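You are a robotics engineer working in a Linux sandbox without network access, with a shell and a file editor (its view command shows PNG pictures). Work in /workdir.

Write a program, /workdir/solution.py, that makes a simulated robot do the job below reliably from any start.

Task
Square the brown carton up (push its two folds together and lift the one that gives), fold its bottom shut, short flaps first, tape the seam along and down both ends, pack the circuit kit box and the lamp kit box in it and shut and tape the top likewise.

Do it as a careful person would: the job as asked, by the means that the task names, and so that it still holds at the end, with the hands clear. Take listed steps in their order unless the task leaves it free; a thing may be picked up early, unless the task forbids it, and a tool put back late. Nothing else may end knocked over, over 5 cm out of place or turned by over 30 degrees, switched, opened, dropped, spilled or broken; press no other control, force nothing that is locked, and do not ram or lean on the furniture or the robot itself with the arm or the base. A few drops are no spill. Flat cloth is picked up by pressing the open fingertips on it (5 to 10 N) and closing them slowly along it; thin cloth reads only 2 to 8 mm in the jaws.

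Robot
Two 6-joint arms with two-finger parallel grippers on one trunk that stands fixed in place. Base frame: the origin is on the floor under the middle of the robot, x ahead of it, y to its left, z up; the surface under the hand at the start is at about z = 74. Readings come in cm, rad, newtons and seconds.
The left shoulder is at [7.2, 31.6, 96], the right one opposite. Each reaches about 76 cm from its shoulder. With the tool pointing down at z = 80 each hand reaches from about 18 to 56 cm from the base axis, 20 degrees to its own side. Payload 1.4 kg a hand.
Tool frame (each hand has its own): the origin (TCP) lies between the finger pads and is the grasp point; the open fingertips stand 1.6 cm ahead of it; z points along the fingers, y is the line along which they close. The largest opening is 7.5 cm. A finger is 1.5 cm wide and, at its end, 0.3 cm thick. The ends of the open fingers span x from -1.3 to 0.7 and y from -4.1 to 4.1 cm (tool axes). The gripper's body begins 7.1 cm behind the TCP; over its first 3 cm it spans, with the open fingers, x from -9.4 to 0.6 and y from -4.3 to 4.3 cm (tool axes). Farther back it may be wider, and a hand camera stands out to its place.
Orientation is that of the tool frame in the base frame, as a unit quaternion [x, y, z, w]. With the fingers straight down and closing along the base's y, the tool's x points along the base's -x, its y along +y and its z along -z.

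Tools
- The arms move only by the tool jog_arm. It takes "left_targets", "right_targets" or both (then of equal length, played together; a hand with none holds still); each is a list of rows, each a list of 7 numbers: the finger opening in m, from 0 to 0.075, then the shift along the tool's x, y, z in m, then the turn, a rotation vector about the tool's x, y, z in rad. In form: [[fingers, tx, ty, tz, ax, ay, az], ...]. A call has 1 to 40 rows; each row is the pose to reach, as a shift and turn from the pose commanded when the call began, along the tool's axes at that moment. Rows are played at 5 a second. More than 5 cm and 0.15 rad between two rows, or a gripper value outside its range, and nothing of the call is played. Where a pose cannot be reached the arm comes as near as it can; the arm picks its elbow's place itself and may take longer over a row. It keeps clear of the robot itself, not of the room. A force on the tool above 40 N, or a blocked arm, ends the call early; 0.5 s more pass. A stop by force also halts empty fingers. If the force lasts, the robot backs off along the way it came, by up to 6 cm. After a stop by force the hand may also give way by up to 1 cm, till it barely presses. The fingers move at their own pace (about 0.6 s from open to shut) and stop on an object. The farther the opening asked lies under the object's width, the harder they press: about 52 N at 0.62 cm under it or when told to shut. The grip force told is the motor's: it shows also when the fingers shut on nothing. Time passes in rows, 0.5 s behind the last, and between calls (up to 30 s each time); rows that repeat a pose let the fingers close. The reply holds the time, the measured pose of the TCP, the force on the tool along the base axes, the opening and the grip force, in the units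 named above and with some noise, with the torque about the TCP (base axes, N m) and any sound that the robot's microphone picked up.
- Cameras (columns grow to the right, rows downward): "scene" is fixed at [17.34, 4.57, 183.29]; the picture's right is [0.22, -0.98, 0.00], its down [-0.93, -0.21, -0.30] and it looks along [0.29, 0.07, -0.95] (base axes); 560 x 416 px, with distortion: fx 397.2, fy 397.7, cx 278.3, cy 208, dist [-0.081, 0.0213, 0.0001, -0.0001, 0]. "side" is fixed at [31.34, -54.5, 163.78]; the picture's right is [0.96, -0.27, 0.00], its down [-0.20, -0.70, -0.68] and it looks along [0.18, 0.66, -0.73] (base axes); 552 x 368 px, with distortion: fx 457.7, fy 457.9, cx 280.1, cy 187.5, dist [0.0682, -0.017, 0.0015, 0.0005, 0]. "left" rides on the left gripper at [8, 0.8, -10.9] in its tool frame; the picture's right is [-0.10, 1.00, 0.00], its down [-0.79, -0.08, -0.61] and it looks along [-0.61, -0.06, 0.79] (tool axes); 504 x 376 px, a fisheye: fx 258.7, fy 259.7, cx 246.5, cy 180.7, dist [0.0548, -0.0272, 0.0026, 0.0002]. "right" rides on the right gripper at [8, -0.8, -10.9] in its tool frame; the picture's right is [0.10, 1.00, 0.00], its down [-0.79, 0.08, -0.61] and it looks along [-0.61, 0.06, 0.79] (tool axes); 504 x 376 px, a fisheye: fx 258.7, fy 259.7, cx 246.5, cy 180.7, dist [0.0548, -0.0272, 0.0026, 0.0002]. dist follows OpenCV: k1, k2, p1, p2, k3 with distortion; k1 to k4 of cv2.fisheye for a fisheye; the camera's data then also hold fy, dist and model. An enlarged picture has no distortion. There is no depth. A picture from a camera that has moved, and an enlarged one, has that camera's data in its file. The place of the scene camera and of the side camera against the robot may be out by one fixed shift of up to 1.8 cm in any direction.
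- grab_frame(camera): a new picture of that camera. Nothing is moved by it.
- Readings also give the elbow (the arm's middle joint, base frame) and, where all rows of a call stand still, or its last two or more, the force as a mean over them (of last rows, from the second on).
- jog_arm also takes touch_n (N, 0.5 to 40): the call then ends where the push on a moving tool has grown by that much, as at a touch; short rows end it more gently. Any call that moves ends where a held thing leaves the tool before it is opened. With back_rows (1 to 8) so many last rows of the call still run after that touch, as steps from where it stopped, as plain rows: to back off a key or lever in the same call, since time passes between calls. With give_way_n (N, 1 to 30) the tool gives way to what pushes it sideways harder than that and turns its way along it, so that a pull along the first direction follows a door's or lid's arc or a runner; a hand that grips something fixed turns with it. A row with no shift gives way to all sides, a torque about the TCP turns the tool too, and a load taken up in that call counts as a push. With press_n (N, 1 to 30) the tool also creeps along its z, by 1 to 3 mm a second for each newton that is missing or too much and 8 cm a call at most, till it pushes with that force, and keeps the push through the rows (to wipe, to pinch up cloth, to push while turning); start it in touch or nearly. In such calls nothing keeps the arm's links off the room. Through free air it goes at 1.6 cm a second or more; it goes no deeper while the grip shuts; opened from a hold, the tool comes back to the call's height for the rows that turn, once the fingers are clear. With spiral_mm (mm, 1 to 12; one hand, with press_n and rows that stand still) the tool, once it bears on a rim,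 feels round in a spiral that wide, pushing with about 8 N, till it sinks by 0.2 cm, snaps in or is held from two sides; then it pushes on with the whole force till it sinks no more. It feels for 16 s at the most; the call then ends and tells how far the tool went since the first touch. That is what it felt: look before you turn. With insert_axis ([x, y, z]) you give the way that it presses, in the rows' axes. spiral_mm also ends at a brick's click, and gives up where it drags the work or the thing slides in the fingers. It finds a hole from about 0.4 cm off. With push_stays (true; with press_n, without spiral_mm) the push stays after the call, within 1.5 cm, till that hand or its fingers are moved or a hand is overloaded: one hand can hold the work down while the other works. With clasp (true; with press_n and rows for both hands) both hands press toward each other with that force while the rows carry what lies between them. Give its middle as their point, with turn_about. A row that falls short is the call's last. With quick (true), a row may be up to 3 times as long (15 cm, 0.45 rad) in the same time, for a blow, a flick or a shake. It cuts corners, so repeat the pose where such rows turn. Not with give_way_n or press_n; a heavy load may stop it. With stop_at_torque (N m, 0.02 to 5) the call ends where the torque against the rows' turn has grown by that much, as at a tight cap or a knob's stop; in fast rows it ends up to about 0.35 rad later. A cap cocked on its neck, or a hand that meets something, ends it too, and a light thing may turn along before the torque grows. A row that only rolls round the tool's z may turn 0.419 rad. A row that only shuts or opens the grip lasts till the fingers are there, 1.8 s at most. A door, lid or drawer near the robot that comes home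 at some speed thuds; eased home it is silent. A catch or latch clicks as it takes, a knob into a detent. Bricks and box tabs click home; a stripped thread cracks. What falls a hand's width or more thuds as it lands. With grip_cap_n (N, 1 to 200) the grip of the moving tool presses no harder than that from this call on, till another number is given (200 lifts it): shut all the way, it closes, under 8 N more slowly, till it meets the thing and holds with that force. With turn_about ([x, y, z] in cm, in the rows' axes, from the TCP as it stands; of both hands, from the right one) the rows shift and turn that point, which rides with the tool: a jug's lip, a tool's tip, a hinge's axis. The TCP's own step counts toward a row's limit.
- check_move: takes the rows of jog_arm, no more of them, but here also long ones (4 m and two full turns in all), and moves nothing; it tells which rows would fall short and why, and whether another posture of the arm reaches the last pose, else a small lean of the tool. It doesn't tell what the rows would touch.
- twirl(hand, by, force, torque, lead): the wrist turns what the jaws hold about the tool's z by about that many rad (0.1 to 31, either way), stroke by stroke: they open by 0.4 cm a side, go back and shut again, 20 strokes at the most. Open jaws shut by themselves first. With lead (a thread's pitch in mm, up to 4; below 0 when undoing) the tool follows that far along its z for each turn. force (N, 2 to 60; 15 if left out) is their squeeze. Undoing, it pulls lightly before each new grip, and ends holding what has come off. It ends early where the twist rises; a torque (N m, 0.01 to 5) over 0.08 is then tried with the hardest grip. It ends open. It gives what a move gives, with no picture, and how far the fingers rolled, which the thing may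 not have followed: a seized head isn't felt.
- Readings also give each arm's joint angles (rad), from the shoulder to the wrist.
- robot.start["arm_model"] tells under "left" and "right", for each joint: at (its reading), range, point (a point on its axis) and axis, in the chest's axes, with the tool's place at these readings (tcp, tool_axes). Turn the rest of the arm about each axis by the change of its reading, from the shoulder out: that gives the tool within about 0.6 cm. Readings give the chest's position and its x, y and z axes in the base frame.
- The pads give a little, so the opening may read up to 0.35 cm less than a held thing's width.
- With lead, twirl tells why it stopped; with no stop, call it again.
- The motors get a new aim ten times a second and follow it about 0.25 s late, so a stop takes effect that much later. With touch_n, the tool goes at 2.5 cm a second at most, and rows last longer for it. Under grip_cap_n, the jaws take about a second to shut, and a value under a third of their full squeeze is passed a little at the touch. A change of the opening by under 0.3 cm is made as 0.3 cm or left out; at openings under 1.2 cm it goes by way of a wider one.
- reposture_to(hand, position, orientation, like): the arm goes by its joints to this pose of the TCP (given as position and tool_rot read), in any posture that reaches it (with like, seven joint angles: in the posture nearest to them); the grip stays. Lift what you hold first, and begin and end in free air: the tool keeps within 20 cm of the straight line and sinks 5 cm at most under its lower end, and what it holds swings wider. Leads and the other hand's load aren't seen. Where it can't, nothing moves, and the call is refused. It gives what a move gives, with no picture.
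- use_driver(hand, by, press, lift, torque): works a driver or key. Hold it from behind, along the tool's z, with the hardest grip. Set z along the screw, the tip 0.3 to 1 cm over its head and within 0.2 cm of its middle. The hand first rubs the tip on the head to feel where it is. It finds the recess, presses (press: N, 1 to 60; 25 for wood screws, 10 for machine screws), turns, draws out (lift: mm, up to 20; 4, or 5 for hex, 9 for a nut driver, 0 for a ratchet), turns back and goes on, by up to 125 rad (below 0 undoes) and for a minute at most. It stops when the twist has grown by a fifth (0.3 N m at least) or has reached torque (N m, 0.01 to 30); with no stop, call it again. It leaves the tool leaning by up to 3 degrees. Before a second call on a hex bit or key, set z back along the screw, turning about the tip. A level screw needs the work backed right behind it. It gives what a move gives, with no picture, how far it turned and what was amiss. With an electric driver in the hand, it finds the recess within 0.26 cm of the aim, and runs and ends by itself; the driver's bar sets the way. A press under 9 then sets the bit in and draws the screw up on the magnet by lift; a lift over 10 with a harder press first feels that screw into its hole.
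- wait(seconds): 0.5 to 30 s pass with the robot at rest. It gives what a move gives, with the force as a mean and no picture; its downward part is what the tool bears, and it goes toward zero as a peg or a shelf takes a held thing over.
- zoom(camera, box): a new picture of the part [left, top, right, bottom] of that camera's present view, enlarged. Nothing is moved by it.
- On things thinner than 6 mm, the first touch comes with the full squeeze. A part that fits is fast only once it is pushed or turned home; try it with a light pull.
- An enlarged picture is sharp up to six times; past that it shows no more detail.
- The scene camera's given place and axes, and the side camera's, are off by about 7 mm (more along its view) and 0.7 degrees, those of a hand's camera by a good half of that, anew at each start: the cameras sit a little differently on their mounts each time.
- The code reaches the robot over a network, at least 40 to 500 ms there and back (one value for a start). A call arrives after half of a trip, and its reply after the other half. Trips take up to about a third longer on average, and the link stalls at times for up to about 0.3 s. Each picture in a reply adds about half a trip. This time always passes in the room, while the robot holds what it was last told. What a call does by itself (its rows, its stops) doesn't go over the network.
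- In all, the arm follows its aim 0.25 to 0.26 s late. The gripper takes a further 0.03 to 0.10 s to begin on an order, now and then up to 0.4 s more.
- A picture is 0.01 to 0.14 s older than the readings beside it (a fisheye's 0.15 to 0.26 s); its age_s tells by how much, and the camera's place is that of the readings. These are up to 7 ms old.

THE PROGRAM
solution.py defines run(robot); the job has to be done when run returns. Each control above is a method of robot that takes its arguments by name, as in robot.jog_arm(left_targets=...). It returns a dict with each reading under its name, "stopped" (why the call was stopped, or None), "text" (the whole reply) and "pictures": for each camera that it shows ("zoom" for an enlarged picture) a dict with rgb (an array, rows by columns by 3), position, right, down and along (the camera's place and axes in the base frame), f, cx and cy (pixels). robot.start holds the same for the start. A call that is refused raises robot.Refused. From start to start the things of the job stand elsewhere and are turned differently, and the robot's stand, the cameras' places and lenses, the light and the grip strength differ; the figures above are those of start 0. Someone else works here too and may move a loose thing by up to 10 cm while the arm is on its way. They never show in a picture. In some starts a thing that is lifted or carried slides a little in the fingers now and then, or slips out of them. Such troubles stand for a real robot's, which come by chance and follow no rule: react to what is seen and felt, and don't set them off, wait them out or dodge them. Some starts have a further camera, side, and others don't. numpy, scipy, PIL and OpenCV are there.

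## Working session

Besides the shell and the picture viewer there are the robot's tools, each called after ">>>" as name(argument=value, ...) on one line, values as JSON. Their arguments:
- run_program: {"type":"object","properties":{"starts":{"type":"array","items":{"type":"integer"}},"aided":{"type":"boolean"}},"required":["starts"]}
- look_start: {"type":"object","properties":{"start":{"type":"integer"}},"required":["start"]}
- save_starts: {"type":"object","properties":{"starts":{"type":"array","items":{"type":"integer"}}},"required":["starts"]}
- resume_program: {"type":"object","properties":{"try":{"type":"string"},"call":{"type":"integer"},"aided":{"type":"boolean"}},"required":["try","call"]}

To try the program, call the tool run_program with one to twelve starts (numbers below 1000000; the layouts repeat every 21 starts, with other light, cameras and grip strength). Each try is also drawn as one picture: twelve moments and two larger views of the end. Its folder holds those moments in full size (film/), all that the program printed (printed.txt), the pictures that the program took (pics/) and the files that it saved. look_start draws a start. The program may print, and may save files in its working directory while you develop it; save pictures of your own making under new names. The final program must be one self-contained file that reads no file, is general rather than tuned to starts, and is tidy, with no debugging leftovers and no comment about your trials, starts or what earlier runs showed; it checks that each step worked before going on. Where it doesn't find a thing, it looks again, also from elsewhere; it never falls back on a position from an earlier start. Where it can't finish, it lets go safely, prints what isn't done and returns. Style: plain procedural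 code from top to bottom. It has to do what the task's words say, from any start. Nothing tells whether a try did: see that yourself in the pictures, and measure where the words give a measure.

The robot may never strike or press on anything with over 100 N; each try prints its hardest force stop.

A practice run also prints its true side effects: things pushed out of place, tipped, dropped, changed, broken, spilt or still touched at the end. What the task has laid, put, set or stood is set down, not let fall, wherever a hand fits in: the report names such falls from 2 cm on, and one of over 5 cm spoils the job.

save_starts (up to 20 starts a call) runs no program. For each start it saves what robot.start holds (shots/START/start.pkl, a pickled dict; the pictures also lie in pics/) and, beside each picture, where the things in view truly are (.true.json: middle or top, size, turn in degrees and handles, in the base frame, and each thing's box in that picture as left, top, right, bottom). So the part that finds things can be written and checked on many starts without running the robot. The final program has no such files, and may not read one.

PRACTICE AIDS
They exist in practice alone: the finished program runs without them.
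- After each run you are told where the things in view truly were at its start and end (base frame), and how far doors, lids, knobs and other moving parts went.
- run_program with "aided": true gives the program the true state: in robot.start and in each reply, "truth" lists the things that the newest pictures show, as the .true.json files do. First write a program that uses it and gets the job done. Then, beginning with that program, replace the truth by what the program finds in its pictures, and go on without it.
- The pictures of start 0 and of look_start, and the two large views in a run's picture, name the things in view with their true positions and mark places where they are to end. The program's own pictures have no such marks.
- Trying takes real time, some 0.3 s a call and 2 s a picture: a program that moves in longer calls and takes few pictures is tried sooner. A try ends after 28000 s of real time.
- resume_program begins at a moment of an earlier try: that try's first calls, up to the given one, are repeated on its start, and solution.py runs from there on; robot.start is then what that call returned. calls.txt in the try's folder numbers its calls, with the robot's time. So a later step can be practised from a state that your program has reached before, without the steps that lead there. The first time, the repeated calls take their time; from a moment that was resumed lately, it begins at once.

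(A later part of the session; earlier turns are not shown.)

```bash
cd /workdir && cat src/sight.py
```

```text
# ---------------------------------------------------------------- seeing

MOUNT = {camera: np.eye(4) for camera in ("left", "right", "scene")}
TINT = {}
GREEN = np.array([-0.21, -0.145])
COLOUR = {"card": (0.22, -0.33), "yellow": (0.1, -0.9), "purple": (0.4, 0.33), "red": (0.8, -0.1), "orange": (0.35, -0.85)}
WIDE = np.array([[400.0, 0, 560], [0, 400, 340], [0, 0, 1]])
GRID = np.mgrid[15:105:0.5, -75:75:0.5].transpose(1, 2, 0)
PARK = (24, 48, 99, 0, 85, 0)
VIEWS = [(30, 28, 103, -35, 20, -100), (45, 12, 95, -100, 20, -100), (45, 18, 90, -95, 58, 0), (55, 30, 90, 20, 40, -70),
         (27, 17, 90, 15, 60, 25), (48, 15, 95, -5, 20, 100), (45, 12, 90, -40, 20, 100), (25, 20, 90, -10, 80, 90)]


def block(low, high):
    """The six faces of a cuboid."""
    cube = [np.roll([s, a, b], k) for k in range(3) for s in (-1, 1) for a, b in ((-1, -1), (-1, 1), (1, 1), (1, -1))]
    return (np.add(low, high) + np.reshape(cube, (6, 4, 3)) * np.subtract(high, low)) / 2


def drum(x, y, radius, low, high):
    """The faces of an upright cylinder."""
    half = radius * np.tan(np.pi / 16)
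    return np.vstack([at(frame([x, y, 0], rot("z", a)), block([-radius, -half, low], [radius, half, high])) for a in np.arange(0, 180, 22.5)])


KIT = block([-7.95, -2.35, 0], [7.95, 2.35, 6.45])
SHAPES = {
    "carton": {"card": np.vstack([block([-18.4, -12.7, 0], [3.5, 12.7, 0.35]), block([3.5, -12.45, 0.3], [18.4, 12.45, 0.7]),
                                       block([-18.4, -12.45, 0.35], [-3.5, 12.45, 0.8]), block([-3.5, -12.7, 0.9], [18.4, 12.7, 1.25])])},
    "circuit kit box": {"purple": KIT},
    "lamp kit box": {"yellow": KIT},
    "tape gun": {"orange": drum(-10.7, 6.2, 5.3, 0.6, 5.4), "red": block([-29.5, 2.6, 1.4], [-16.8, 4.6, 4.5])},
}
PLACE = {}


def placed(x, y, yaw, z=0.0):
    return frame([x, y, TABLE + z], rot("z", yaw))


def place_of(T):
    return np.array([T[0, 3], T[1, 3], np.degrees(np.arctan2(T[1, 0], T[0, 0]))])


def moved(shape, place):
    return [(colour, at(placed(*place), faces)) for colour, faces in shape.items()]


def mirrored(hand, x, y, z, heading, down, roll):
    """A pose that is written for the left hand, for either hand."""
    side = 1 if hand == "left" else -1
    return frame([x, side * y, z], tool(side * heading, down, side * roll))


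def lens(shot):
    return np.array([[shot["f"], 0, shot["cx"]], [0, shot.get("fy", shot["f"]), shot["cy"]], [0, 0, 1]])


def given_pose(shot):
    return frame(shot["position"], Rotation.from_matrix(np.column_stack([shot["right"], shot["down"], shot["along"]])).as_matrix())


def eye(picture):
    """Where the camera of a picture truly stood."""
    camera = picture["camera"]
    carrier = true_pose(camera, picture["q"]) if camera in HANDS else np.eye(4)
    return carrier @ picture["seat"] @ MOUNT[camera]


def project(picture, points):
    p = at(inv(picture["eye"]), points) @ picture["lens"].T
    return np.clip(p[..., :2] / np.maximum(p[..., 2:], 1e-3), -1e4, 1e4)


def look(camera="scene", centre=None, reach=25.0):
    """A new picture without distortion: of a hand's camera, of the whole scene, or of the scene round a point."""
    if camera in HANDS:
        shot = call("grab_frame", camera=camera)["pictures"][camera]
        rgb = cv2.fisheye.undistortImage(shot["rgb"], lens(shot), np.array(shot["dist"], float), Knew=WIDE, new_size=(1120, 700))
        picture = {"rgb": rgb, "lens": WIDE, "seat": inv(ARM[camera]["read"]) @ given_pose(shot), "q": ARM[camera]["q"]}
    else:
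        whole = STATE["scene"]
        box = size = np.array([0, 0, *whole["size"]])
        if centre is not None:
            middle = project({"eye": given_pose(whole), "lens": lens(whole)}, centre)
            half = whole["f"] * reach / np.linalg.norm(np.subtract(centre, whole["position"]))
            middle = np.clip(middle, half / 2, size[2:] - half / 2)
            box = np.clip(np.r_[middle - half, middle + half], 0, np.tile(size[2:], 2))
        shot = call("zoom", camera=camera, box=[int(b) for b in box])["pictures"]["zoom"]
        picture = {"rgb": shot["rgb"], "lens": lens(shot), "seat": given_pose(shot)}
    logs = np.log(cv2.GaussianBlur(picture["rgb"].astype(np.float32), (0, 0), 1.0) + 4)
    picture.update(camera=camera, chroma=logs[..., ::2] - logs[..., 1:2])
    picture["eye"] = eye(picture)
    return picture


def learn_tints(pictures):
    """Each camera's colour cast, from how it shows the green table."""
    for camera in {p["camera"] for p in pictures}:
        colours = np.vstack([p["chroma"][::4, ::4][p["rgb"][::4, ::4, 1] > 45] for p in pictures if p["camera"] == camera])
        TINT[camera] = np.median(colours[colours[:, 0] < np.percentile(colours[:, 0], 8) + 0.06], axis=0) - GREEN


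def likeness(picture, colour):
    """+1 where a picture shows a colour, -1 where it shows the table, 0 elsewhere."""
    if colour not in picture:
        axis = np.array(COLOUR[colour]) - GREEN
        x = picture["chroma"] - TINT[picture["camera"]] - GREEN
        along, beside = x @ (axis / (axis @ axis)), x @ unit([axis[1], -axis[0]])
        near = (np.abs(beside) < 0.11 + 0.12 * np.clip(along, 0, 2) * np.linalg.norm(axis)) & (along < 2) & (picture["rgb"].max(2) > 12)
        picture[colour] = (np.clip(2 * along - 1, -1, 1) * near).astype(np.float32)
    return picture[colour]


def sample(picture, colour, points):
    """The likeness to a colour that a picture shows at a two-dimensional array of points."""
    return cv2.remap(likeness(picture, colour), project(picture, points).astype(np.float32), None, cv2.INTER_LINEAR)


def top_view(picture, colour, height):
    return sample(picture, colour, np.dstack([GRID, np.full(GRID.shape[:2], TABLE + height)]))


def search(pictures, shape, yaws):
    """The place on the table where the footprint of a shape suits the pictures best."""
    views = {colour: sum(top_view(p, colour, 0.7 * faces[..., 2].max()) for p in pictures) for colour, faces in shape.items()}
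    best = (-np.inf,)
    for yaw in yaws:
        score = 0
        for colour, faces in moved(shape, (0, 0, yaw)):
            inside = np.zeros((129, 129), np.float32)
            for quad in faces:
                cv2.fillConvexPoly(inside, np.rint(2 * quad[:, 1::-1] + 64).astype(np.int32), 1)
            ring = cv2.dilate(inside, np.ones((9, 9))) - inside
            score = score + cv2.filter2D(views[colour], -1, inside / inside.sum() - 0.5 * ring / ring.sum(), borderType=cv2.BORDER_CONSTANT)
        best = max(best, (score.max(), *GRID.reshape(-1, 2)[score.argmax()], yaw))
    return np.array(best[1:])


def dots(faces):
    """Points along the sides of faces."""
    s = np.linspace(0.05, 0.95, 10)[:, None, None, None]
    return (faces * (1 - s) + np.roll(faces, -1, axis=1) * s).reshape(-1, 3)


def outline(picture, colour, faces, reach):
    """The dots of some faces that are seen on their outline, the outward normals there, how far out the outline is seen
    (in pixels) and how many dots nothing else hides."""
    corners, points = project(picture, faces), project(picture, dots(faces))
    size = np.array(picture["rgb"].shape[1::-1])
    ahead = (at(inv(picture["eye"]), faces)[..., 2] > 3).all(1)
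    mask = np.zeros(size[::-1], np.float32)
    for quad in corners[ahead]:
        cv2.fillConvexPoly(mask, (16 * quad).astype(np.int32), 1, shift=4)
    side = np.roll(corners, -1, axis=1) - corners
    normal = side[..., ::-1] * [1, -1] / (np.linalg.norm(side, axis=2, keepdims=True) + 1e-9)
    normal *= np.sign((normal * (corners - corners.mean(1, keepdims=True))).sum(2, keepdims=True)) * ahead[:, None, None]
    normal = np.tile(normal.reshape(-1, 2), (10, 1))

    def profile(image, index, steps):
        xy = (points[index, None] + normal[index, None] * steps[:, None]).astype(np.float32)
        return cv2.remap(image, xy, None, cv2.INTER_LINEAR) if len(index) else xy[..., 0]

    index = np.flatnonzero(((points > 2) & (points < size - 3)).all(1) & normal.any(1))
    index = index[profile(mask, index, np.array([1.5, 5.0])).max(1) < 0.3]
    index = index[np.unique((points[index] // 7) @ [1, 1000], return_index=True)[1]]
    sums = np.pad(profile(likeness(picture, colour), index, np.arange(-reach - 5, reach + 5) + 0.5).cumsum(1), ((0, 0), (1, 0)))
    inner, outer = sums[:, 5:-5] - sums[:, :-10], sums[:, 10:] - sums[:, 5:-5]
    best = (inner - outer - 0.02 * np.abs(np.arange(-reach, reach + 1))).argmax(1)
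    plain = (np.abs(sums[:, reach + 4] - sums[:, reach]) > 2.2) & (np.abs(sums[:, reach + 10] - sums[:, reach + 6]) > 2.2)
    inner, outer = inner[np.arange(len(best)), best], outer[np.arange(len(best)), best]
    seen = (inner > 1.8) & (outer < -1.8)
    return index[seen], normal[index[seen]], (best - reach + (inner + outer) / 2)[seen], np.sum(seen | plain)


def fit(pictures, model, guess, spread, reaches=(40, 25, 15, 8, 5)):
    """Fit the numbers of a model, which gives colours and faces, to the outlines in some pictures.

    Gives the numbers, their uncertainties and the share of the outlines that is seen where the model has it.
    """
    values, spread = np.array(guess, float), np.array(spread, float)

    def across(values, found):
        points = [dots(faces) for _, faces in model(values)]
        return np.concatenate([(project(p, P[f[0]]) * f[1]).sum(1) for (p, P), f in zip(itertools.product(pictures, points), found)])

    for reach in reaches:
        found = [outline(p, *part, reach) for p, part in itertools.product(pictures, model(values))]
        off, now = np.concatenate([f[2] for f in found]), across(values, found)
        J = 100 * np.array([across(values + d, found) - now for d in np.diag(spread / 100)]).T
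        change = np.zeros(len(values))
        for _ in range(5):
            weighted = J.T * 0.15 / ((reach / 5) ** 2 + (off - J @ change) ** 2)
            doubt = np.linalg.inv(weighted @ J + np.eye(len(values)))
            change = doubt @ (weighted @ off - (values - guess) / spread)
        values += change * spread
    model(values)
    return values, np.sqrt(np.diag(doubt)) * spread, np.sum(np.abs(off - J @ change) < 2.5) / max(1, sum(f[3] for f in found))


def locate(pictures, shape, guess):
    """The place of a shape near a guess, or None if the pictures do not bear it out."""
    place, doubt, share = fit(pictures, lambda v: moved(shape, v), guess, [5, 5, 15])
    if os.environ.get("V") or share < .65: print("  locate", list(shape), f1(doubt, 2), round(share, 2)) #D
    return place if share > 0.5 and (doubt < [0.25, 0.25, 1.3]).all() else None


def survey(picture):
    """Map how far each place on the table is from its edge, or from anything on it but the things of the job."""
    free = (top_view(picture, "card", 0) < -0.3).astype(np.uint8)
    taken, lens_at = np.zeros_like(free), picture["eye"][:3, 3]
    for name, place in PLACE.items():
        points = np.vstack([faces for _, faces in moved(SHAPES[name], place)]).reshape(-1, 3) - lens_at
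        shadow = lens_at + points * (TABLE - lens_at[2]) / points[:, 2:]
        cv2.fillConvexPoly(taken, cv2.convexHull(np.rint(2 * (shadow[:, :2] - GRID[0, 0])[:, ::-1]).astype(np.int32)), 1)
    table = cv2.fillConvexPoly(np.zeros_like(free), cv2.convexHull(cv2.findNonZero(cv2.erode(free, np.ones((5, 5))))), 1)
    free = cv2.medianBlur(free | cv2.dilate(taken, np.ones((5, 5))) & cv2.dilate(table, np.ones((5, 5))), 5)
    STATE["room"] = (cv2.distanceTransform(free, cv2.DIST_L2, 5) - cv2.distanceTransform(1 - free, cv2.DIST_L2, 5)) / 2


def rim(T, x, y):
    """Points round a level rectangle with these half sizes."""
    return at(T, [[a * x, b * y, 0] for a in (-1, -0.5, 0, 0.5, 1) for b in (-1, 0, 1)])


def room(points):
    """How far the outermost of some points is inside the free part of the table."""
    index = np.clip(np.rint(2 * (points[:, :2] - GRID[0, 0])).astype(int), 0, np.array(GRID.shape[:2]) - 1)
    return STATE["room"][index[:, 0], index[:, 1]].min()


def set_errors(errors, pictures):
    """Put errors into the model: per arm those of its joints, stand and camera, then the scene camera's and the table's height."""
    for hand, e in zip(HANDS, errors[:36].reshape(2, 3, 6)):
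        ARM[hand].update(zero=e[0].copy(), stand=frame(BASE[hand] + errors[42] * UP) @ twist(e[1]) @ frame(-BASE[hand]))
        MOUNT[hand] = twist(e[2])
    MOUNT["scene"] = twist(errors[36:42])
    for picture in pictures:
        picture["eye"] = eye(picture)


def adjust(pictures, names):
    """Fit the errors of the arms and cameras, and the places of some things, to the pictures."""
    def model(values):
        set_errors(values[:43], pictures)
        return [part for name, place in zip(names, values[43:].reshape(-1, 3)) for part in moved(SHAPES[name], place)]

    arm = [0.045] * 6 + [0.5, 0.5, 0.3, 0.007, 0.007, 0.002] + [0.3] * 3 + [0.008] * 3
    spread = arm * 2 + [1.3] * 3 + [0.014] * 3 + [0.7] + [4, 4, 8] * len(names)
    values, _, share = fit(pictures, model, np.r_[np.zeros(43), np.ravel([PLACE[name] for name in names])], spread, (80, 50, 30, 20, 12, 8, 5, 4))
    PLACE.update(zip(names, values[43:].reshape(-1, 3)))
    return share


# ---------------------------------------------------------------- getting about

class Stuck(Exception):
    """A step could not be done."""


def bounds(name, place=None):
    """The pose and half sizes of the box round a thing."""
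    points = np.vstack(list(SHAPES[name].values())).reshape(-1, 3)
    low, high = points.min(0), points.max(0)
    return placed(*(PLACE[name] if place is None else place)) @ frame((low + high) / 2), (high - low) / 2


def look_at(name, place=None):
    box, half = bounds(name, place)
    return look("scene", box[:3, 3], np.linalg.norm(half) + 7)


def boxes_of(name):
    if name != "tape gun":
        return [bounds(name)]
    parts = (([-10.7, 6.2], [4.9, 4.9]), ([-22, 3.6], [7.5, 1.2]), ([-4, 1.5], [5.5, 3]))
    return [(placed(*PLACE[name]) @ frame([*middle, 2.9]), np.array([*half, 2.9])) for middle, half in parts]


def obstacles(*but):
    return [box for name in PLACE if name not in but for box in boxes_of(name)]


def distance(points, boxes):
    """How far the nearest of some points is from the nearest of some boxes."""
    return min([np.inf] + [gap_to(np.c_[points, np.zeros(len(points))], *box).min() for box in boxes])


def raised(hand, T, by):
    """A pose lifted by that much, or as near to it as the arm gets."""
    return true_pose(hand, np.clip(reading_for(hand, frame(by * UP) @ T)[0], LOW + 0.1, HIGH - 0.1)) if by else T


def travel(left=None, right=None, but=()):
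    """Bring hands to (pose, opening) through free air, over whatever stands in the way."""
    ways = {}
    for hand, goal in zip(HANDS, (left, right)):
        if goal is not None:
            (B, opening), A, routes = goal, ARM[hand]["aim"], []
            for up, down in sorted(itertools.product((0, 4, 9, 15), repeat=2), key=sum):
                route = [raised(hand, A, up)] + swing(hand, raised(hand, A, up), raised(hand, B, down), 8)
                routes.append((min(clear(hand, T, max(opening, ARM[hand]["grip"]), obstacles(*but)) for T in route), route))
                if routes[-1][0] > 2.5:
                    break
            route = max(routes, key=lambda r: r[0])[1]
            ways[hand] = [route[0]] + [(T, opening) for T in route[1:] + [B]]
    return move(**ways, step=4.2, turn=0.125, hold=1, fresh=True)


def park(*hands):
    travel(**{hand: (mirrored(hand, *PARK), 0) for hand in hands})


def find(name, hands=HANDS):
    """Look for a thing: where it was, then all over the table, then with the given hands out of the way and through their cameras."""
    shape, yaws = SHAPES[name], np.arange(-180, 180 if name == "tape gun" else 0, 6)
    last = PLACE.get(name)
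    for stage in range(4):
        if stage == 0 and last is not None:
            place = locate([look_at(name)], shape, last)
        else:
            pictures = []
            if stage == 3:
                for view in VIEWS[2:5]:
                    travel(**{hand: (raised(hand, mirrored(hand, *view), 4), 0) for hand in hands})
                    pictures += [look(hand) for hand in hands]
            if stage >= 2 and hands:
                park(*hands)
            guess = search(pictures + [look()], shape, yaws)
            place = locate(pictures + [look_at(name, guess)], shape, guess)
        if place is not None:
            if name != "tape gun":
                place[2] += 180 * np.round(((-90 if last is None else last[2]) - place[2]) / 180)
            PLACE[name] = place
            return placed(*place)
    raise Stuck(f"the {name} is not to be seen")


def calibrate():
    """Find the things, and the errors of the arms and cameras, by looking at the things from many sides."""
    names = ["carton", "circuit kit box", "lamp kit box"]
    park(*HANDS)
    for _ in range(3):
        pictures = [look()]
        learn_tints(pictures)
        for name in names:
            pictures.append(look("scene", find(name)[:3, 3], 26 if name == "carton" else 16))
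        for views in zip(VIEWS, VIEWS[::-1]):
            move(**{hand: swing(hand, ARM[hand]["aim"], mirrored(hand, *view), 6) for hand, view in zip(HANDS, views)}, step=4.5, turn=0.14, hold=2)
            pictures += [look(hand) for hand in HANDS]
        park(*HANDS)
        before = [PLACE[name] for name in names]
        if max(np.abs(at(find(name), [8, 0, 0]) - at(placed(*place), [8, 0, 0])).max() for name, place in zip(names, before)) > 0.6:
            continue
        learn_tints(pictures)
        share = adjust(pictures, names)
        for hand, arm in ARM.items():
            arm.update(pose=true_pose(hand, arm["q"]), aim=true_pose(hand, joints(hand, arm["sent"])[0]))
        if share > 0.5:
            gun = locate(pictures, SHAPES["tape gun"], search(pictures, SHAPES["tape gun"], range(-180, 180, 6)))
            PLACE["tape gun"] = gun if gun is not None else place_of(find("tape gun"))
            survey(pictures[0])
            return
    raise Stuck("the cameras do not agree on where the things are")


def begin(robot):
    whole = robot.start["pictures"]["scene"]
    STATE.update(robot=robot, scene={**whole, "rgb": None, "size": whole["rgb"].shape[1::-1]})
    note(robot.start)
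    for hand in HANDS:
        adopt(hand)
        ARM[hand]["grip"] = ARM[hand]["gap"]
```

```bash
cd /workdir && cat src/kits.py src/square.py src/fold.py
```

```text
# ---------------------------------------------------------------- kit boxes

KITS = ("circuit kit box", "lamp kit box")


def expect(condition, trouble):
    if not condition:
        raise Stuck(trouble)


def confirm(name, hand):
    """Look at a thing from a hand that hovers over it; tell whether it is still where it was."""
    place = locate([look(hand), look_at(name)], SHAPES[name], PLACE[name])
    print("  confirm", name, None if place is None else f1(place - PLACE[name], 2)) #D
    if place is None or (np.abs(place - PLACE[name]) > [2, 2, 10]).any():
        return False
    PLACE[name] = place
    return True


def take(hand, name, grasp, opening, width):
    """Close a hand on a thing that lies on the table; tell whether it is held."""
    STATE.update(busy=name, width=width) #D
    travel(**{hand: (raised(hand, placed(*PLACE[name]) @ grasp, 7), opening)})
    if not confirm(name, hand):
        return False
    T = placed(*PLACE[name]) @ grasp
    move(**{hand: raised(hand, T, 5.5)}, step=1, hold=1, learn=[hand])
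    stopped = move(**{hand: T}, step=0.8, hold=1, touch_n=22)
    if not stopped:
        settle(hand, rounds=1, within=0.3)
        move(**{hand: (T, 0)}, hold=4)
        show("gripped", [hand]) #D
        if abs(ARM[hand]["gap"] - width) < 0.6:
            return True
        move(**{hand: (T, opening)}, hold=3)
    move(**{hand: raised(hand, T, 7)}, step=1.5, fresh=True)
    return False


def let_go(hand, opening, rise=7):
    T = ARM[hand]["aim"]
    ARM[hand]["load"] = (0.0, np.zeros(3))
    move(**{hand: T})
    move(**{hand: (T, opening)}, hold=3)
    move(**{hand: raised(hand, T, rise)}, step=1.5, fresh=True)


def kit_grasp(flip, pitch, along):
    return frame([0, 0, 0], rot("z", flip)) @ frame([along, 0, 3.9], tool(0, pitch))


def kit_rim(T):
    return rim(T @ frame(3 * UP), 8, 2.4)


def shift_kit(name, unfit):
    """Carry a kit box low over the table, to the place that unfit(place) finds least fault with."""
    A, others = find(name), obstacles(name)
    grasps = [((90 - pitch) / 15 + abs(along) / 2, (hand, kit_grasp(flip, pitch, along)))
              for hand in HANDS for flip in (0, 180) for pitch in (85, 70, 55, 45, 35) for along in (0, -3, -5.5)]
    (hand, grasp), easy = choose(grasps, lambda g, least: ease(g[0], [A @ g[1], frame(3 * UP) @ A @ g[1]], 7.5, others, least))
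    expect(easy > 0, f"the {name} is out of reach")

    def score(place, least):
        B = placed(*place)
        fits = min(5 * room(kit_rim(B)), 3 * distance(kit_rim(B), others) - 3)
        if fits < least:
            return fits
        return min(fits, ease(hand, [B @ grasp], 7.5, others, least)) - unfit(place, least)

    turned = place_of(A @ frame([0, 0, 0], grasp[:3, :3] @ TOOL0.T))[2]
    options = []
    for x, y in itertools.product(range(30, 72, 3), range(-60, 62, 3)):
        outward = np.degrees(np.arctan2(y - BASE[hand][1], x - BASE[hand][0]))
        for turn in ((outward + off - turned + 180) % 360 - 180 for off in (0, -30, 30)):
            options.append((np.hypot(*(A[:2, 3] - [x, y])) / 12 + abs(turn) / 90, (x, y, PLACE[name][2] + turn)))
    place, fits = choose(options, score)
    print("shift", name, hand, f1(PLACE[name]), "->", f1(place), "margin", round(easy), round(fits), f1(grasp[:3, 3]), f1(grasp[:3, 2])) #D
    if not take(hand, name, grasp, 7.3, 4.7):
        return
    A, B = placed(*PLACE[name]), placed(*place)
    way = [placed(*(PLACE[name] + s * (place - PLACE[name]))) for s in np.linspace(0, 1, 9)]
    height = 2.5 if min(distance(kit_rim(frame(2 * UP) @ T), others) for T in way) > 1.2 else 8.5
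    ARM[hand]["load"] = (2.0, inv(grasp)[:3, 3])
    move(**{hand: [raised(hand, T @ grasp, height) for T in way] + [raised(hand, B @ grasp, 1.2)]}, step=2, hold=1, fresh=True)
    show("carried", [hand]) #D
    move(**{hand: raised(hand, B @ grasp, -0.1)}, step=0.5, hold=1, learn=[hand])
    let_go(hand, 7.3)
    PLACE[name] = np.array(place, float)
    STATE.update(busy=None, width=0) #D


# ---------------------------------------------------------------- squaring up

OUTER_PAD = np.array([0.6, -3.75, 1.6])
SIGN = {"left": -1, "right": 1}


def on_sheet(C, hand, height, press=0.0):
    """Shut fingertips on the flat carton."""
    k = SIGN[hand]
    return C @ tip([13 * k, -3, height], tool(90 + 45 * k, 48, 90 * k)), 0, -press * UP


def backstop(C, x, height, push=0.0):
    """The left fingertips by the left fold."""
    return C @ tip([x, -2, height], tool(35, 48, -90), (-0.9, 0, 1.6)), 0, push * C[:3, 0]


def cage(C, x, height, tilt, push=0.0, press=0.0):
    """The open right hand with one pad by the right fold and the other fingertip over the back wall."""
    return C @ tip([x, -2, height], rot("y", tilt) @ tool(90, 65), OUTER_PAD), 7.5, C[:3, :3] @ [-push, 0, -press], OUTER_PAD


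def opened(C, angle, push=0.0, press=0.0):
    a = np.radians(angle)
    return cage(C, 3.2 + 15 * np.cos(a) + 0.3 * np.sin(a), 15 * np.sin(a) - 0.8, 15, push, press)


def backstop_room(C, boxes, least=-np.inf):
    return ease("left", [backstop(C, x, h)[0] for x, h in ((-18, 0.4), (-21, 1.5), (-26, 9))], 0, boxes, least)


def squaring_place():
    """Where the flat carton is best squared up: where it lies, unless a place nearby is much better."""
    now, gun = PLACE["carton"], boxes_of("tape gun")

    def score(place, least):
        C = placed(*place)
        fits = min(5 * room(rim(C @ frame([0, 3.5, 0]), 18.4, 9.2)) + 5, 5 * distance(rim(C, 18.4, 12.7), gun))
        if fits > least:
            fits = min(fits, backstop_room(C, gun, least))
        if fits > least:
            fits = min(fits, ease("right", [cage(C, 20, 1, 10)[0], opened(C, 90)[0], opened(C, 135)[0]], 7.5, gun, least))
        if fits > least:
            fits = min(fits, ease("right", [frame(-out * C[:3, 1]) @ C @ LYING @ FIRST_PINCH for out in (0, 6)], 4, gun, least))
        return fits

    options = [(4 + np.hypot(x - now[0], y - now[1]) / 8 + abs(yaw - now[2]) / 30, (x, y, yaw))
               for x in range(42, 59, 2) for y in range(-27, 12, 3) for yaw in range(-135, -65, 10)]
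    place, fits = choose([(0, tuple(now))] + options, score)
    print("square at", f1(now), "->", f1(place), "margin", round(fits)) #D
    return np.array(place, float)


def make_room(place):
    """Set aside the kit boxes that are in the way of the carton and of the left hand."""
    C, now = placed(*place), placed(*PLACE["carton"])
    way = [blend(now, C, s) for s in (0, 0.5, 1)]

    def in_the_way(name, place):
        box = [bounds(name, place)]
        free = min(clear("left", backstop(C, x, h)[0], 0, box) for x, h in ((-18, 0.4), (-21, 1.5), (-26, 9)))
        if apart(now, C)[0] + apart(now, C)[1] > 0.01:
            free = min([free] + [min(distance(rim(T, 18.4, 12.7), box), clear("left", on_sheet(T, "left", 0.8)[0], 0, box)) for T in way])
        return max(0, 1.5 - free)

    for _ in range(5):
        names = [name for name in KITS if in_the_way(name, PLACE[name]) > 0.5]
        if not names:
            return
        name = max(names, key=lambda name: np.linalg.norm(PLACE[name][:2] - place[:2]))
        shift_kit(name, lambda spot, least: 8 * in_the_way(name, spot))
    raise Stuck("the kit boxes could not be set aside")


def drag(place):
    """Slide the flat carton to a place under the fingertips."""
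    A, B = placed(*PLACE["carton"]), placed(*place)
    travel(**{hand: on_sheet(A, hand, 4)[:2] for hand in HANDS})
    move(**{hand: on_sheet(A, hand, 1.5) for hand in HANDS}, step=1, hold=1)
    move(**{hand: on_sheet(A, hand, 0.8, 10) for hand in HANDS}, step=0.5, hold=2, learn=HANDS)
    for s in (1 / 3, 2 / 3, 1):
        move(**{hand: on_sheet(blend(A, B, s), hand, 0.8, 10) for hand in HANDS}, step=1, hold=1, learn=HANDS)
    settle(*HANDS, rounds=2)
    move(**{hand: on_sheet(B, hand, 5) for hand in HANDS}, step=1, fresh=True)
    PLACE["carton"] = place


def open_up(C, height):
    """Push the folds together and lift the right one; tell whether it gave."""
    def span():
        return np.linalg.norm(at(ARM["left"]["pose"], [-0.9, 0, 1.6]) - at(ARM["right"]["pose"], OUTER_PAD))

    def tell(tag): print(S["n"], tag, 'L', f1(at(inv(C)@ARM['left']['pose'],[-.9,0,1.6]),2), 'R', f1(at(inv(C)@ARM['right']['pose'],OUTER_PAD),2), 'd', round(span(),2), 'F', f1(ARM['left']['force']@C[:3,:3],0), f1(ARM['right']['force']@C[:3,:3],0)) #D
    travel(left=backstop(C, -20, 3)[:2], right=cage(C, 20, 4, 10)[:2])
    move(left=backstop(C, -19.5, 0.7), right=cage(C, 19.5, 1.2, 10), step=1, hold=1)
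    move(left=backstop(C, -18.8, 0.35), right=cage(C, 18.8, height, 10), step=0.5, hold=1, learn=HANDS)
    settle(*HANDS, within=0.08)
    tell("near") #D
    move(left=backstop(C, -18.4, 0.35, 6), right=cage(C, 18.4, height, 10, 6), step=0.3, hold=2)
    tell("touch") #D
    move(left=backstop(C, -18.4, 0.35, 18), right=cage(C, 18.4, height, 10, 18), step=0.4, hold=2)
    tell("squeeze"); snap() #D
    move(left=backstop(C, -18.4, 0.35, 25), right=cage(C, 18.1, 3.5, 10, 25, 2), step=0.4, hold=2)
    tell("lift"); snap() #D
    move(left=backstop(C, -18.4, 0.35, 25), right=cage(C, 16.9, 7, 10, 25, 4), step=0.4, hold=2)
    tell("lift"); snap() #D
    for angle, push in ((45, 13), (62, 8), (78, 5)):
        move(left=backstop(C, -18.4, 0.35, push), right=[opened(C, a, push, 3) for a in (angle - 8, angle)], step=0.8, hold=1)
        tell(angle); snap() #D
    move(left=backstop(C, -18.4, 0.35, 4), right=opened(C, 88, 4, 16), step=0.6, hold=1)
    tell(88); snap() #D
    move(left=[backstop(C, -21, 1.5), backstop(C, -26, 9), raised("left", backstop(C, -26, 9)[0], 9)], right=opened(C, 92, 4, 16), fresh=True)
    tell("left"); snap() #D
    for angle in (112, 135):
        move(right=[opened(C, a, 4, 12) for a in (angle - 11, angle)], step=0.8, hold=2)
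        tell(angle); snap() #D
    move(right=[frame(0.04 * (135 - a) * UP) @ opened(C, a)[0] for a in (125, 110, 95, 85)], step=0.6, fresh=True)
    move(right=shifted("right", 5 * UP + 3 * C[:3, 0]))
    snap("end") #D


def tube(angle):
    """The opened carton lying on its front wall, with its end walls at an angle to it."""
    lean = 15.2 * np.array([np.cos(np.radians(angle)), 0, np.sin(np.radians(angle))])
    corners = np.array([[-11.1, 0, 0.1], [11.1, 0, 0.1], [11.1, 0, 0.1] + lean, [-11.1, 0, 0.1] + lean])
    depth = np.array([0, 12.6, 0])
    return {"card": np.array([[p - depth, q - depth, q + depth, p + depth] for p, q in zip(corners, np.roll(corners, 1, axis=0))])}


def tube_angle():
    """Look at the opened carton and tell the angle of its walls."""
    picture = look("scene", placed(*PLACE["carton"], 7)[:3, 3], 27)
    values, doubt, share = fit([picture], lambda v: moved(tube(v[3]), v[:3]), [*PLACE["carton"], 90], [3, 3, 10, 30])
    print("tube", f1(values), f1(doubt, 2), round(share, 2)) #D
    if share < 0.5:
        return None
    PLACE["carton"], SHAPES["carton"] = values[:3], tube(values[3])
    return values[3]


LYING = frame([-7.45, 0, 7.65])
FLAP_PINCH = frame([4, -9.5, 7.65], tool(135, 0, -90))
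FIRST_PINCH = frame([4, -9.5, 7.65], rot("x", -20) @ tool(135, 0, -90))
UPENDED = frame(12.55 * UP, rot("x", -90))


def stand_up(place):
    """Take the lying carton by its uppermost bottom flap and stand it, bottom up, at a place."""
    C = placed(*PLACE["carton"], 7.65)
    P = C @ FIRST_PINCH
    back = frame(0.8 * UP - 6 * C[:3, 1]) @ P
    travel(right=(back, 4))
    move(right=P, step=1.5, hold=1, learn=HANDS)
    show("at flap", "r") #D
    move(right=[(frame(2 * UP) @ P, 1.5), (frame(6 * UP) @ P, 0)], step=0.8, hold=2)
    show("pinch", "r"); snap() #D
    A, B = ARM["right"]["aim"] @ inv(FLAP_PINCH), placed(*place) @ UPENDED
    move(right=[frame((4 * np.sin(np.pi * s) ** 0.5 + 1.5 * s) * UP) @ blend(A, B, s) @ FLAP_PINCH for s in np.linspace(0.05, 0.999, 12)], hold=1, fresh=True)
    settle("right", rounds=2)
    show("turned", "r"); snap() #D
    move(right=B @ FLAP_PINCH, step=0.5, hold=1)
    move(right=(B @ FLAP_PINCH, 3), hold=2)
    move(right=B @ FLAP_PINCH @ frame([0, 0, -9]))
    PLACE["carton"] = np.array(place, float)
    set_carton(17.8, 0, 0, 0)


# ---------------------------------------------------------------- folding flaps
# These poses are written in the frame W of the carton's upper face: x runs along the seam toward the right hand's end,
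# y toward the long flap that is folded first. Flap angles count from upright.

def standing(top, short, first, second):
    """The standing carton with its upper flaps at these angles."""
    faces = list(block([-11.2, -7.7, 0], [11.2, 7.7, top]))
    for turn, angle, hinge, half in ((0, first, 7.6, 11), (180, second, 7.6, 11), (90, short, 11, 7.3), (270, short, 11, 7.3)):
        flap = frame(top * UP, rot("z", turn)) @ frame([0, hinge, 0], rot("x", angle))
        faces.append(at(flap, [[-half, 0, 0], [half, 0, 0], [half, 0, 7.4], [-half, 0, 7.4]]))
    return {"card": np.array(faces)}


def set_carton(top, *flaps):
    STATE["top"], SHAPES["carton"] = top, standing(top, *flaps)


def deck(place=None):
    return placed(*(PLACE["carton"] if place is None else place), STATE["top"])


def see_flaps(short, first, second):
    """Look at the standing carton, whose long flaps should be near these angles; gives their angles."""
    set_carton(STATE["top"], short, first, second)
    if DRY: return first, second #D
    picture = look("scene", deck()[:3, 3] - 3 * UP, 26)
    values, doubt, share = fit([picture], lambda v: moved(standing(STATE["top"], short, *v[3:]), v[:3]), [*PLACE["carton"], first, second], [3, 3, 10, 10, 10])
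    print("flaps", f1(values), f1(doubt, 2), round(share, 2)); parts() #D
    if share > 0.5 and (doubt[:3] < [0.3, 0.3, 1.5]).all():
        PLACE["carton"] = values[:3]
    else:
        find("carton")
    return values[3:]


def on_arc(angle, radius, off):
    """How far inward and up from a flap's hinge a point is that lies so far out along the flap and off its outer face."""
    a = np.radians(angle)
    return radius * np.sin(a) - off * np.cos(a), radius * np.cos(a) + off * np.sin(a)


def on_short(W, hand, angle):
    inward, up = on_arc(angle, 5.2, 0.4)
    R = tool(8, 55) if hand == "left" else tool(180, 60)
    return W @ tip([SIGN[hand] * (11 - inward), -1 if hand == "left" else 0, up - 0.2], R, (0.3, 0, 1.6)), 0


def in_corner(W, s, h, roll, opening, off):
    """The right hand with one fingertip in the corner between the short flap and the first long flap, the other outside."""
    return W @ tip([s, 7.45 - off, h], rot("x", roll) @ tool(180, 60), (0.6, opening / 2 + 0.15, 1.6)), opening


def on_wall(W, out, h=-1.5):
    """The open left fingertips by the wall under the second long flap."""
    return W @ tip([3, -7.7 - out, h], tool(90, 25), (-1.0, 0, 1.6)), 7


def astride(W, angle, press=None, side=0.0):
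    """The right hand with one fingertip on the first long flap and the other outside its wall."""
    inward, up = on_arc(angle, 5.3, 0.3)
    spot, a = np.array([0.6, 3.15, 1.6]), np.radians(angle)
    force = np.array([0, -np.cos(a), -np.sin(a)]) * (max(0, angle - 25) / 8 if press is None else press) + [0, -side, 0]
    return W @ tip([3, 7.6 - inward, up + 0.2], rot("x", -18) @ tool(180, 55), spot), 5.9, W[:3, :3] @ force, spot


def poke(W, angle):
    """The left fingertips on the second long flap."""
    inward, up = on_arc(angle, 6 - angle / 150, 0.5)
    return W @ tip([3, inward - 7.6, up + 0.2], tool(109, 12 + 0.35 * max(angle, 0))), 0


def across(W, h, opening, press=0.0, s=3.5):
    """The left fingertips on both sides of the seam."""
    return W @ tip([s, 0, h], tool(165, 35), (0.6, 0, 1.6)), opening, -press * UP


def fold_short(farthest):
    """Fold both short flaps at once, and keep the left one down."""
    W = deck()
    travel(**{hand: (raised(hand, on_short(W, hand, -25)[0], 3), 0) for hand in HANDS})
    move(**{hand: on_short(W, hand, -20) for hand in HANDS}, hold=1, learn=HANDS)
    for angles in ((0, 15, 30, 45), (60, 75, 90), np.linspace(100, farthest, 3)):
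        move(**{hand: [on_short(W, hand, a) for a in angles] for hand in HANDS}, step=1, hold=1, learn=HANDS)
        show("short"); snap() #D
    move(left=[on_short(W, "left", a) for a in (100, 92)], right=[on_short(W, "right", 90), raised("right", on_short(W, "right", 70)[0], 7)], step=1.5)


def pinch_corner(W):
    """With the left short flap held down, press the right one down and tip the first long flap over both."""
    move(right=[in_corner(W, 9, 9, 30, 7.5, 1.3), in_corner(W, 7, 4, 30, 7.5, 1.3)], hold=1, fresh=True)
    move(right=in_corner(W, 6, -0.6, 30, 7.5, 1.3), step=1, hold=1, learn=["right"])
    show("down"); snap() #D
    move(right=[in_corner(W, 6, *way) for way in ((-0.6, 38, 5.5, 0.8), (-0.6, 46, 3.5, 0.5), (-0.4, 48, 2, 0.4), (-0.2, 48, 1.3, 0.4), (0, 48, 0, 0.3))], turn=0.04, hold=3)
    show("pinched"); snap() #D
    T = ARM["left"]["aim"]
    move(left=[frame(W[:3, :3] @ by) @ T for by in ([-3, 0, 4], [-9, 0, 8])], fresh=True)


def swing_round(place):
    """Slide the carton, pinched at its corner, to a place, and let go of it there."""
    A, B = deck(), deck(place)
    move(right=[in_corner(blend(A, B, s), 6, 0, 48, 0, 0.3) for s in np.linspace(0, 1, 7)[1:]], step=2, turn=0.08, hold=1)
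    move(right=in_corner(B, 6, 0, 54, 0, 0.3), turn=0.04, hold=1, learn=["right"])
    settle("right", rounds=2)
    show("swung", "r"); snap() #D
    move(right=[in_corner(B, 6, *way) for way in ((0, 40, 0, 0.3), (0.2, 28, 0, 0.3), (0.3, 26, 3, 1.2), (5, 26, 3.5, 3.5), (9, 26, 3.5, 5.5))], step=1.5, turn=0.08)
    PLACE["carton"] = np.array(place, float)


def fold_long():
    """Fold the first long flap against the left hand, then the second against the right hand."""
    W = deck()
    travel(left=on_wall(W, 5, 0), right=(raised("right", astride(W, 0)[0], 5), 5.9))
    move(left=on_wall(W, 2), right=astride(W, 0), hold=1)
    move(left=on_wall(W, 0), right=astride(W, 15), step=1, hold=1, learn=HANDS)
    show("start"); snap() #D
    move(right=[astride(W, a) for a in (30, 45, 60, 75)] + [astride(W, 90, 12)], step=0.8, hold=1)
    show("A down"); snap() #D
    move(left=[on_wall(W, 3), poke(W, -25), poke(W, -10)], hold=1, fresh=True)
    for angle, side in ((10, 4), (25, 4), (40, 3), (55, 2), (70, 1), (88, 0)):
        move(left=poke(W, angle), right=astride(W, 90, 12, side), step=0.8, hold=1, learn=["left"])
        settle("left", rounds=1, within=0.3)
        show(f"B{angle}") #D
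    snap() #D
    move(left=[poke(W, a) for a in (70, 50, 30)] + [frame(5 * UP - 4 * W[:3, 1]) @ poke(W, 30)[0]],
         right=[astride(W, a, 0) for a in (70, 50, 30)] + [frame(5 * UP + 8 * W[:3, 1]) @ astride(W, 30)[0]], step=1.5, hold=1, fresh=True)
```

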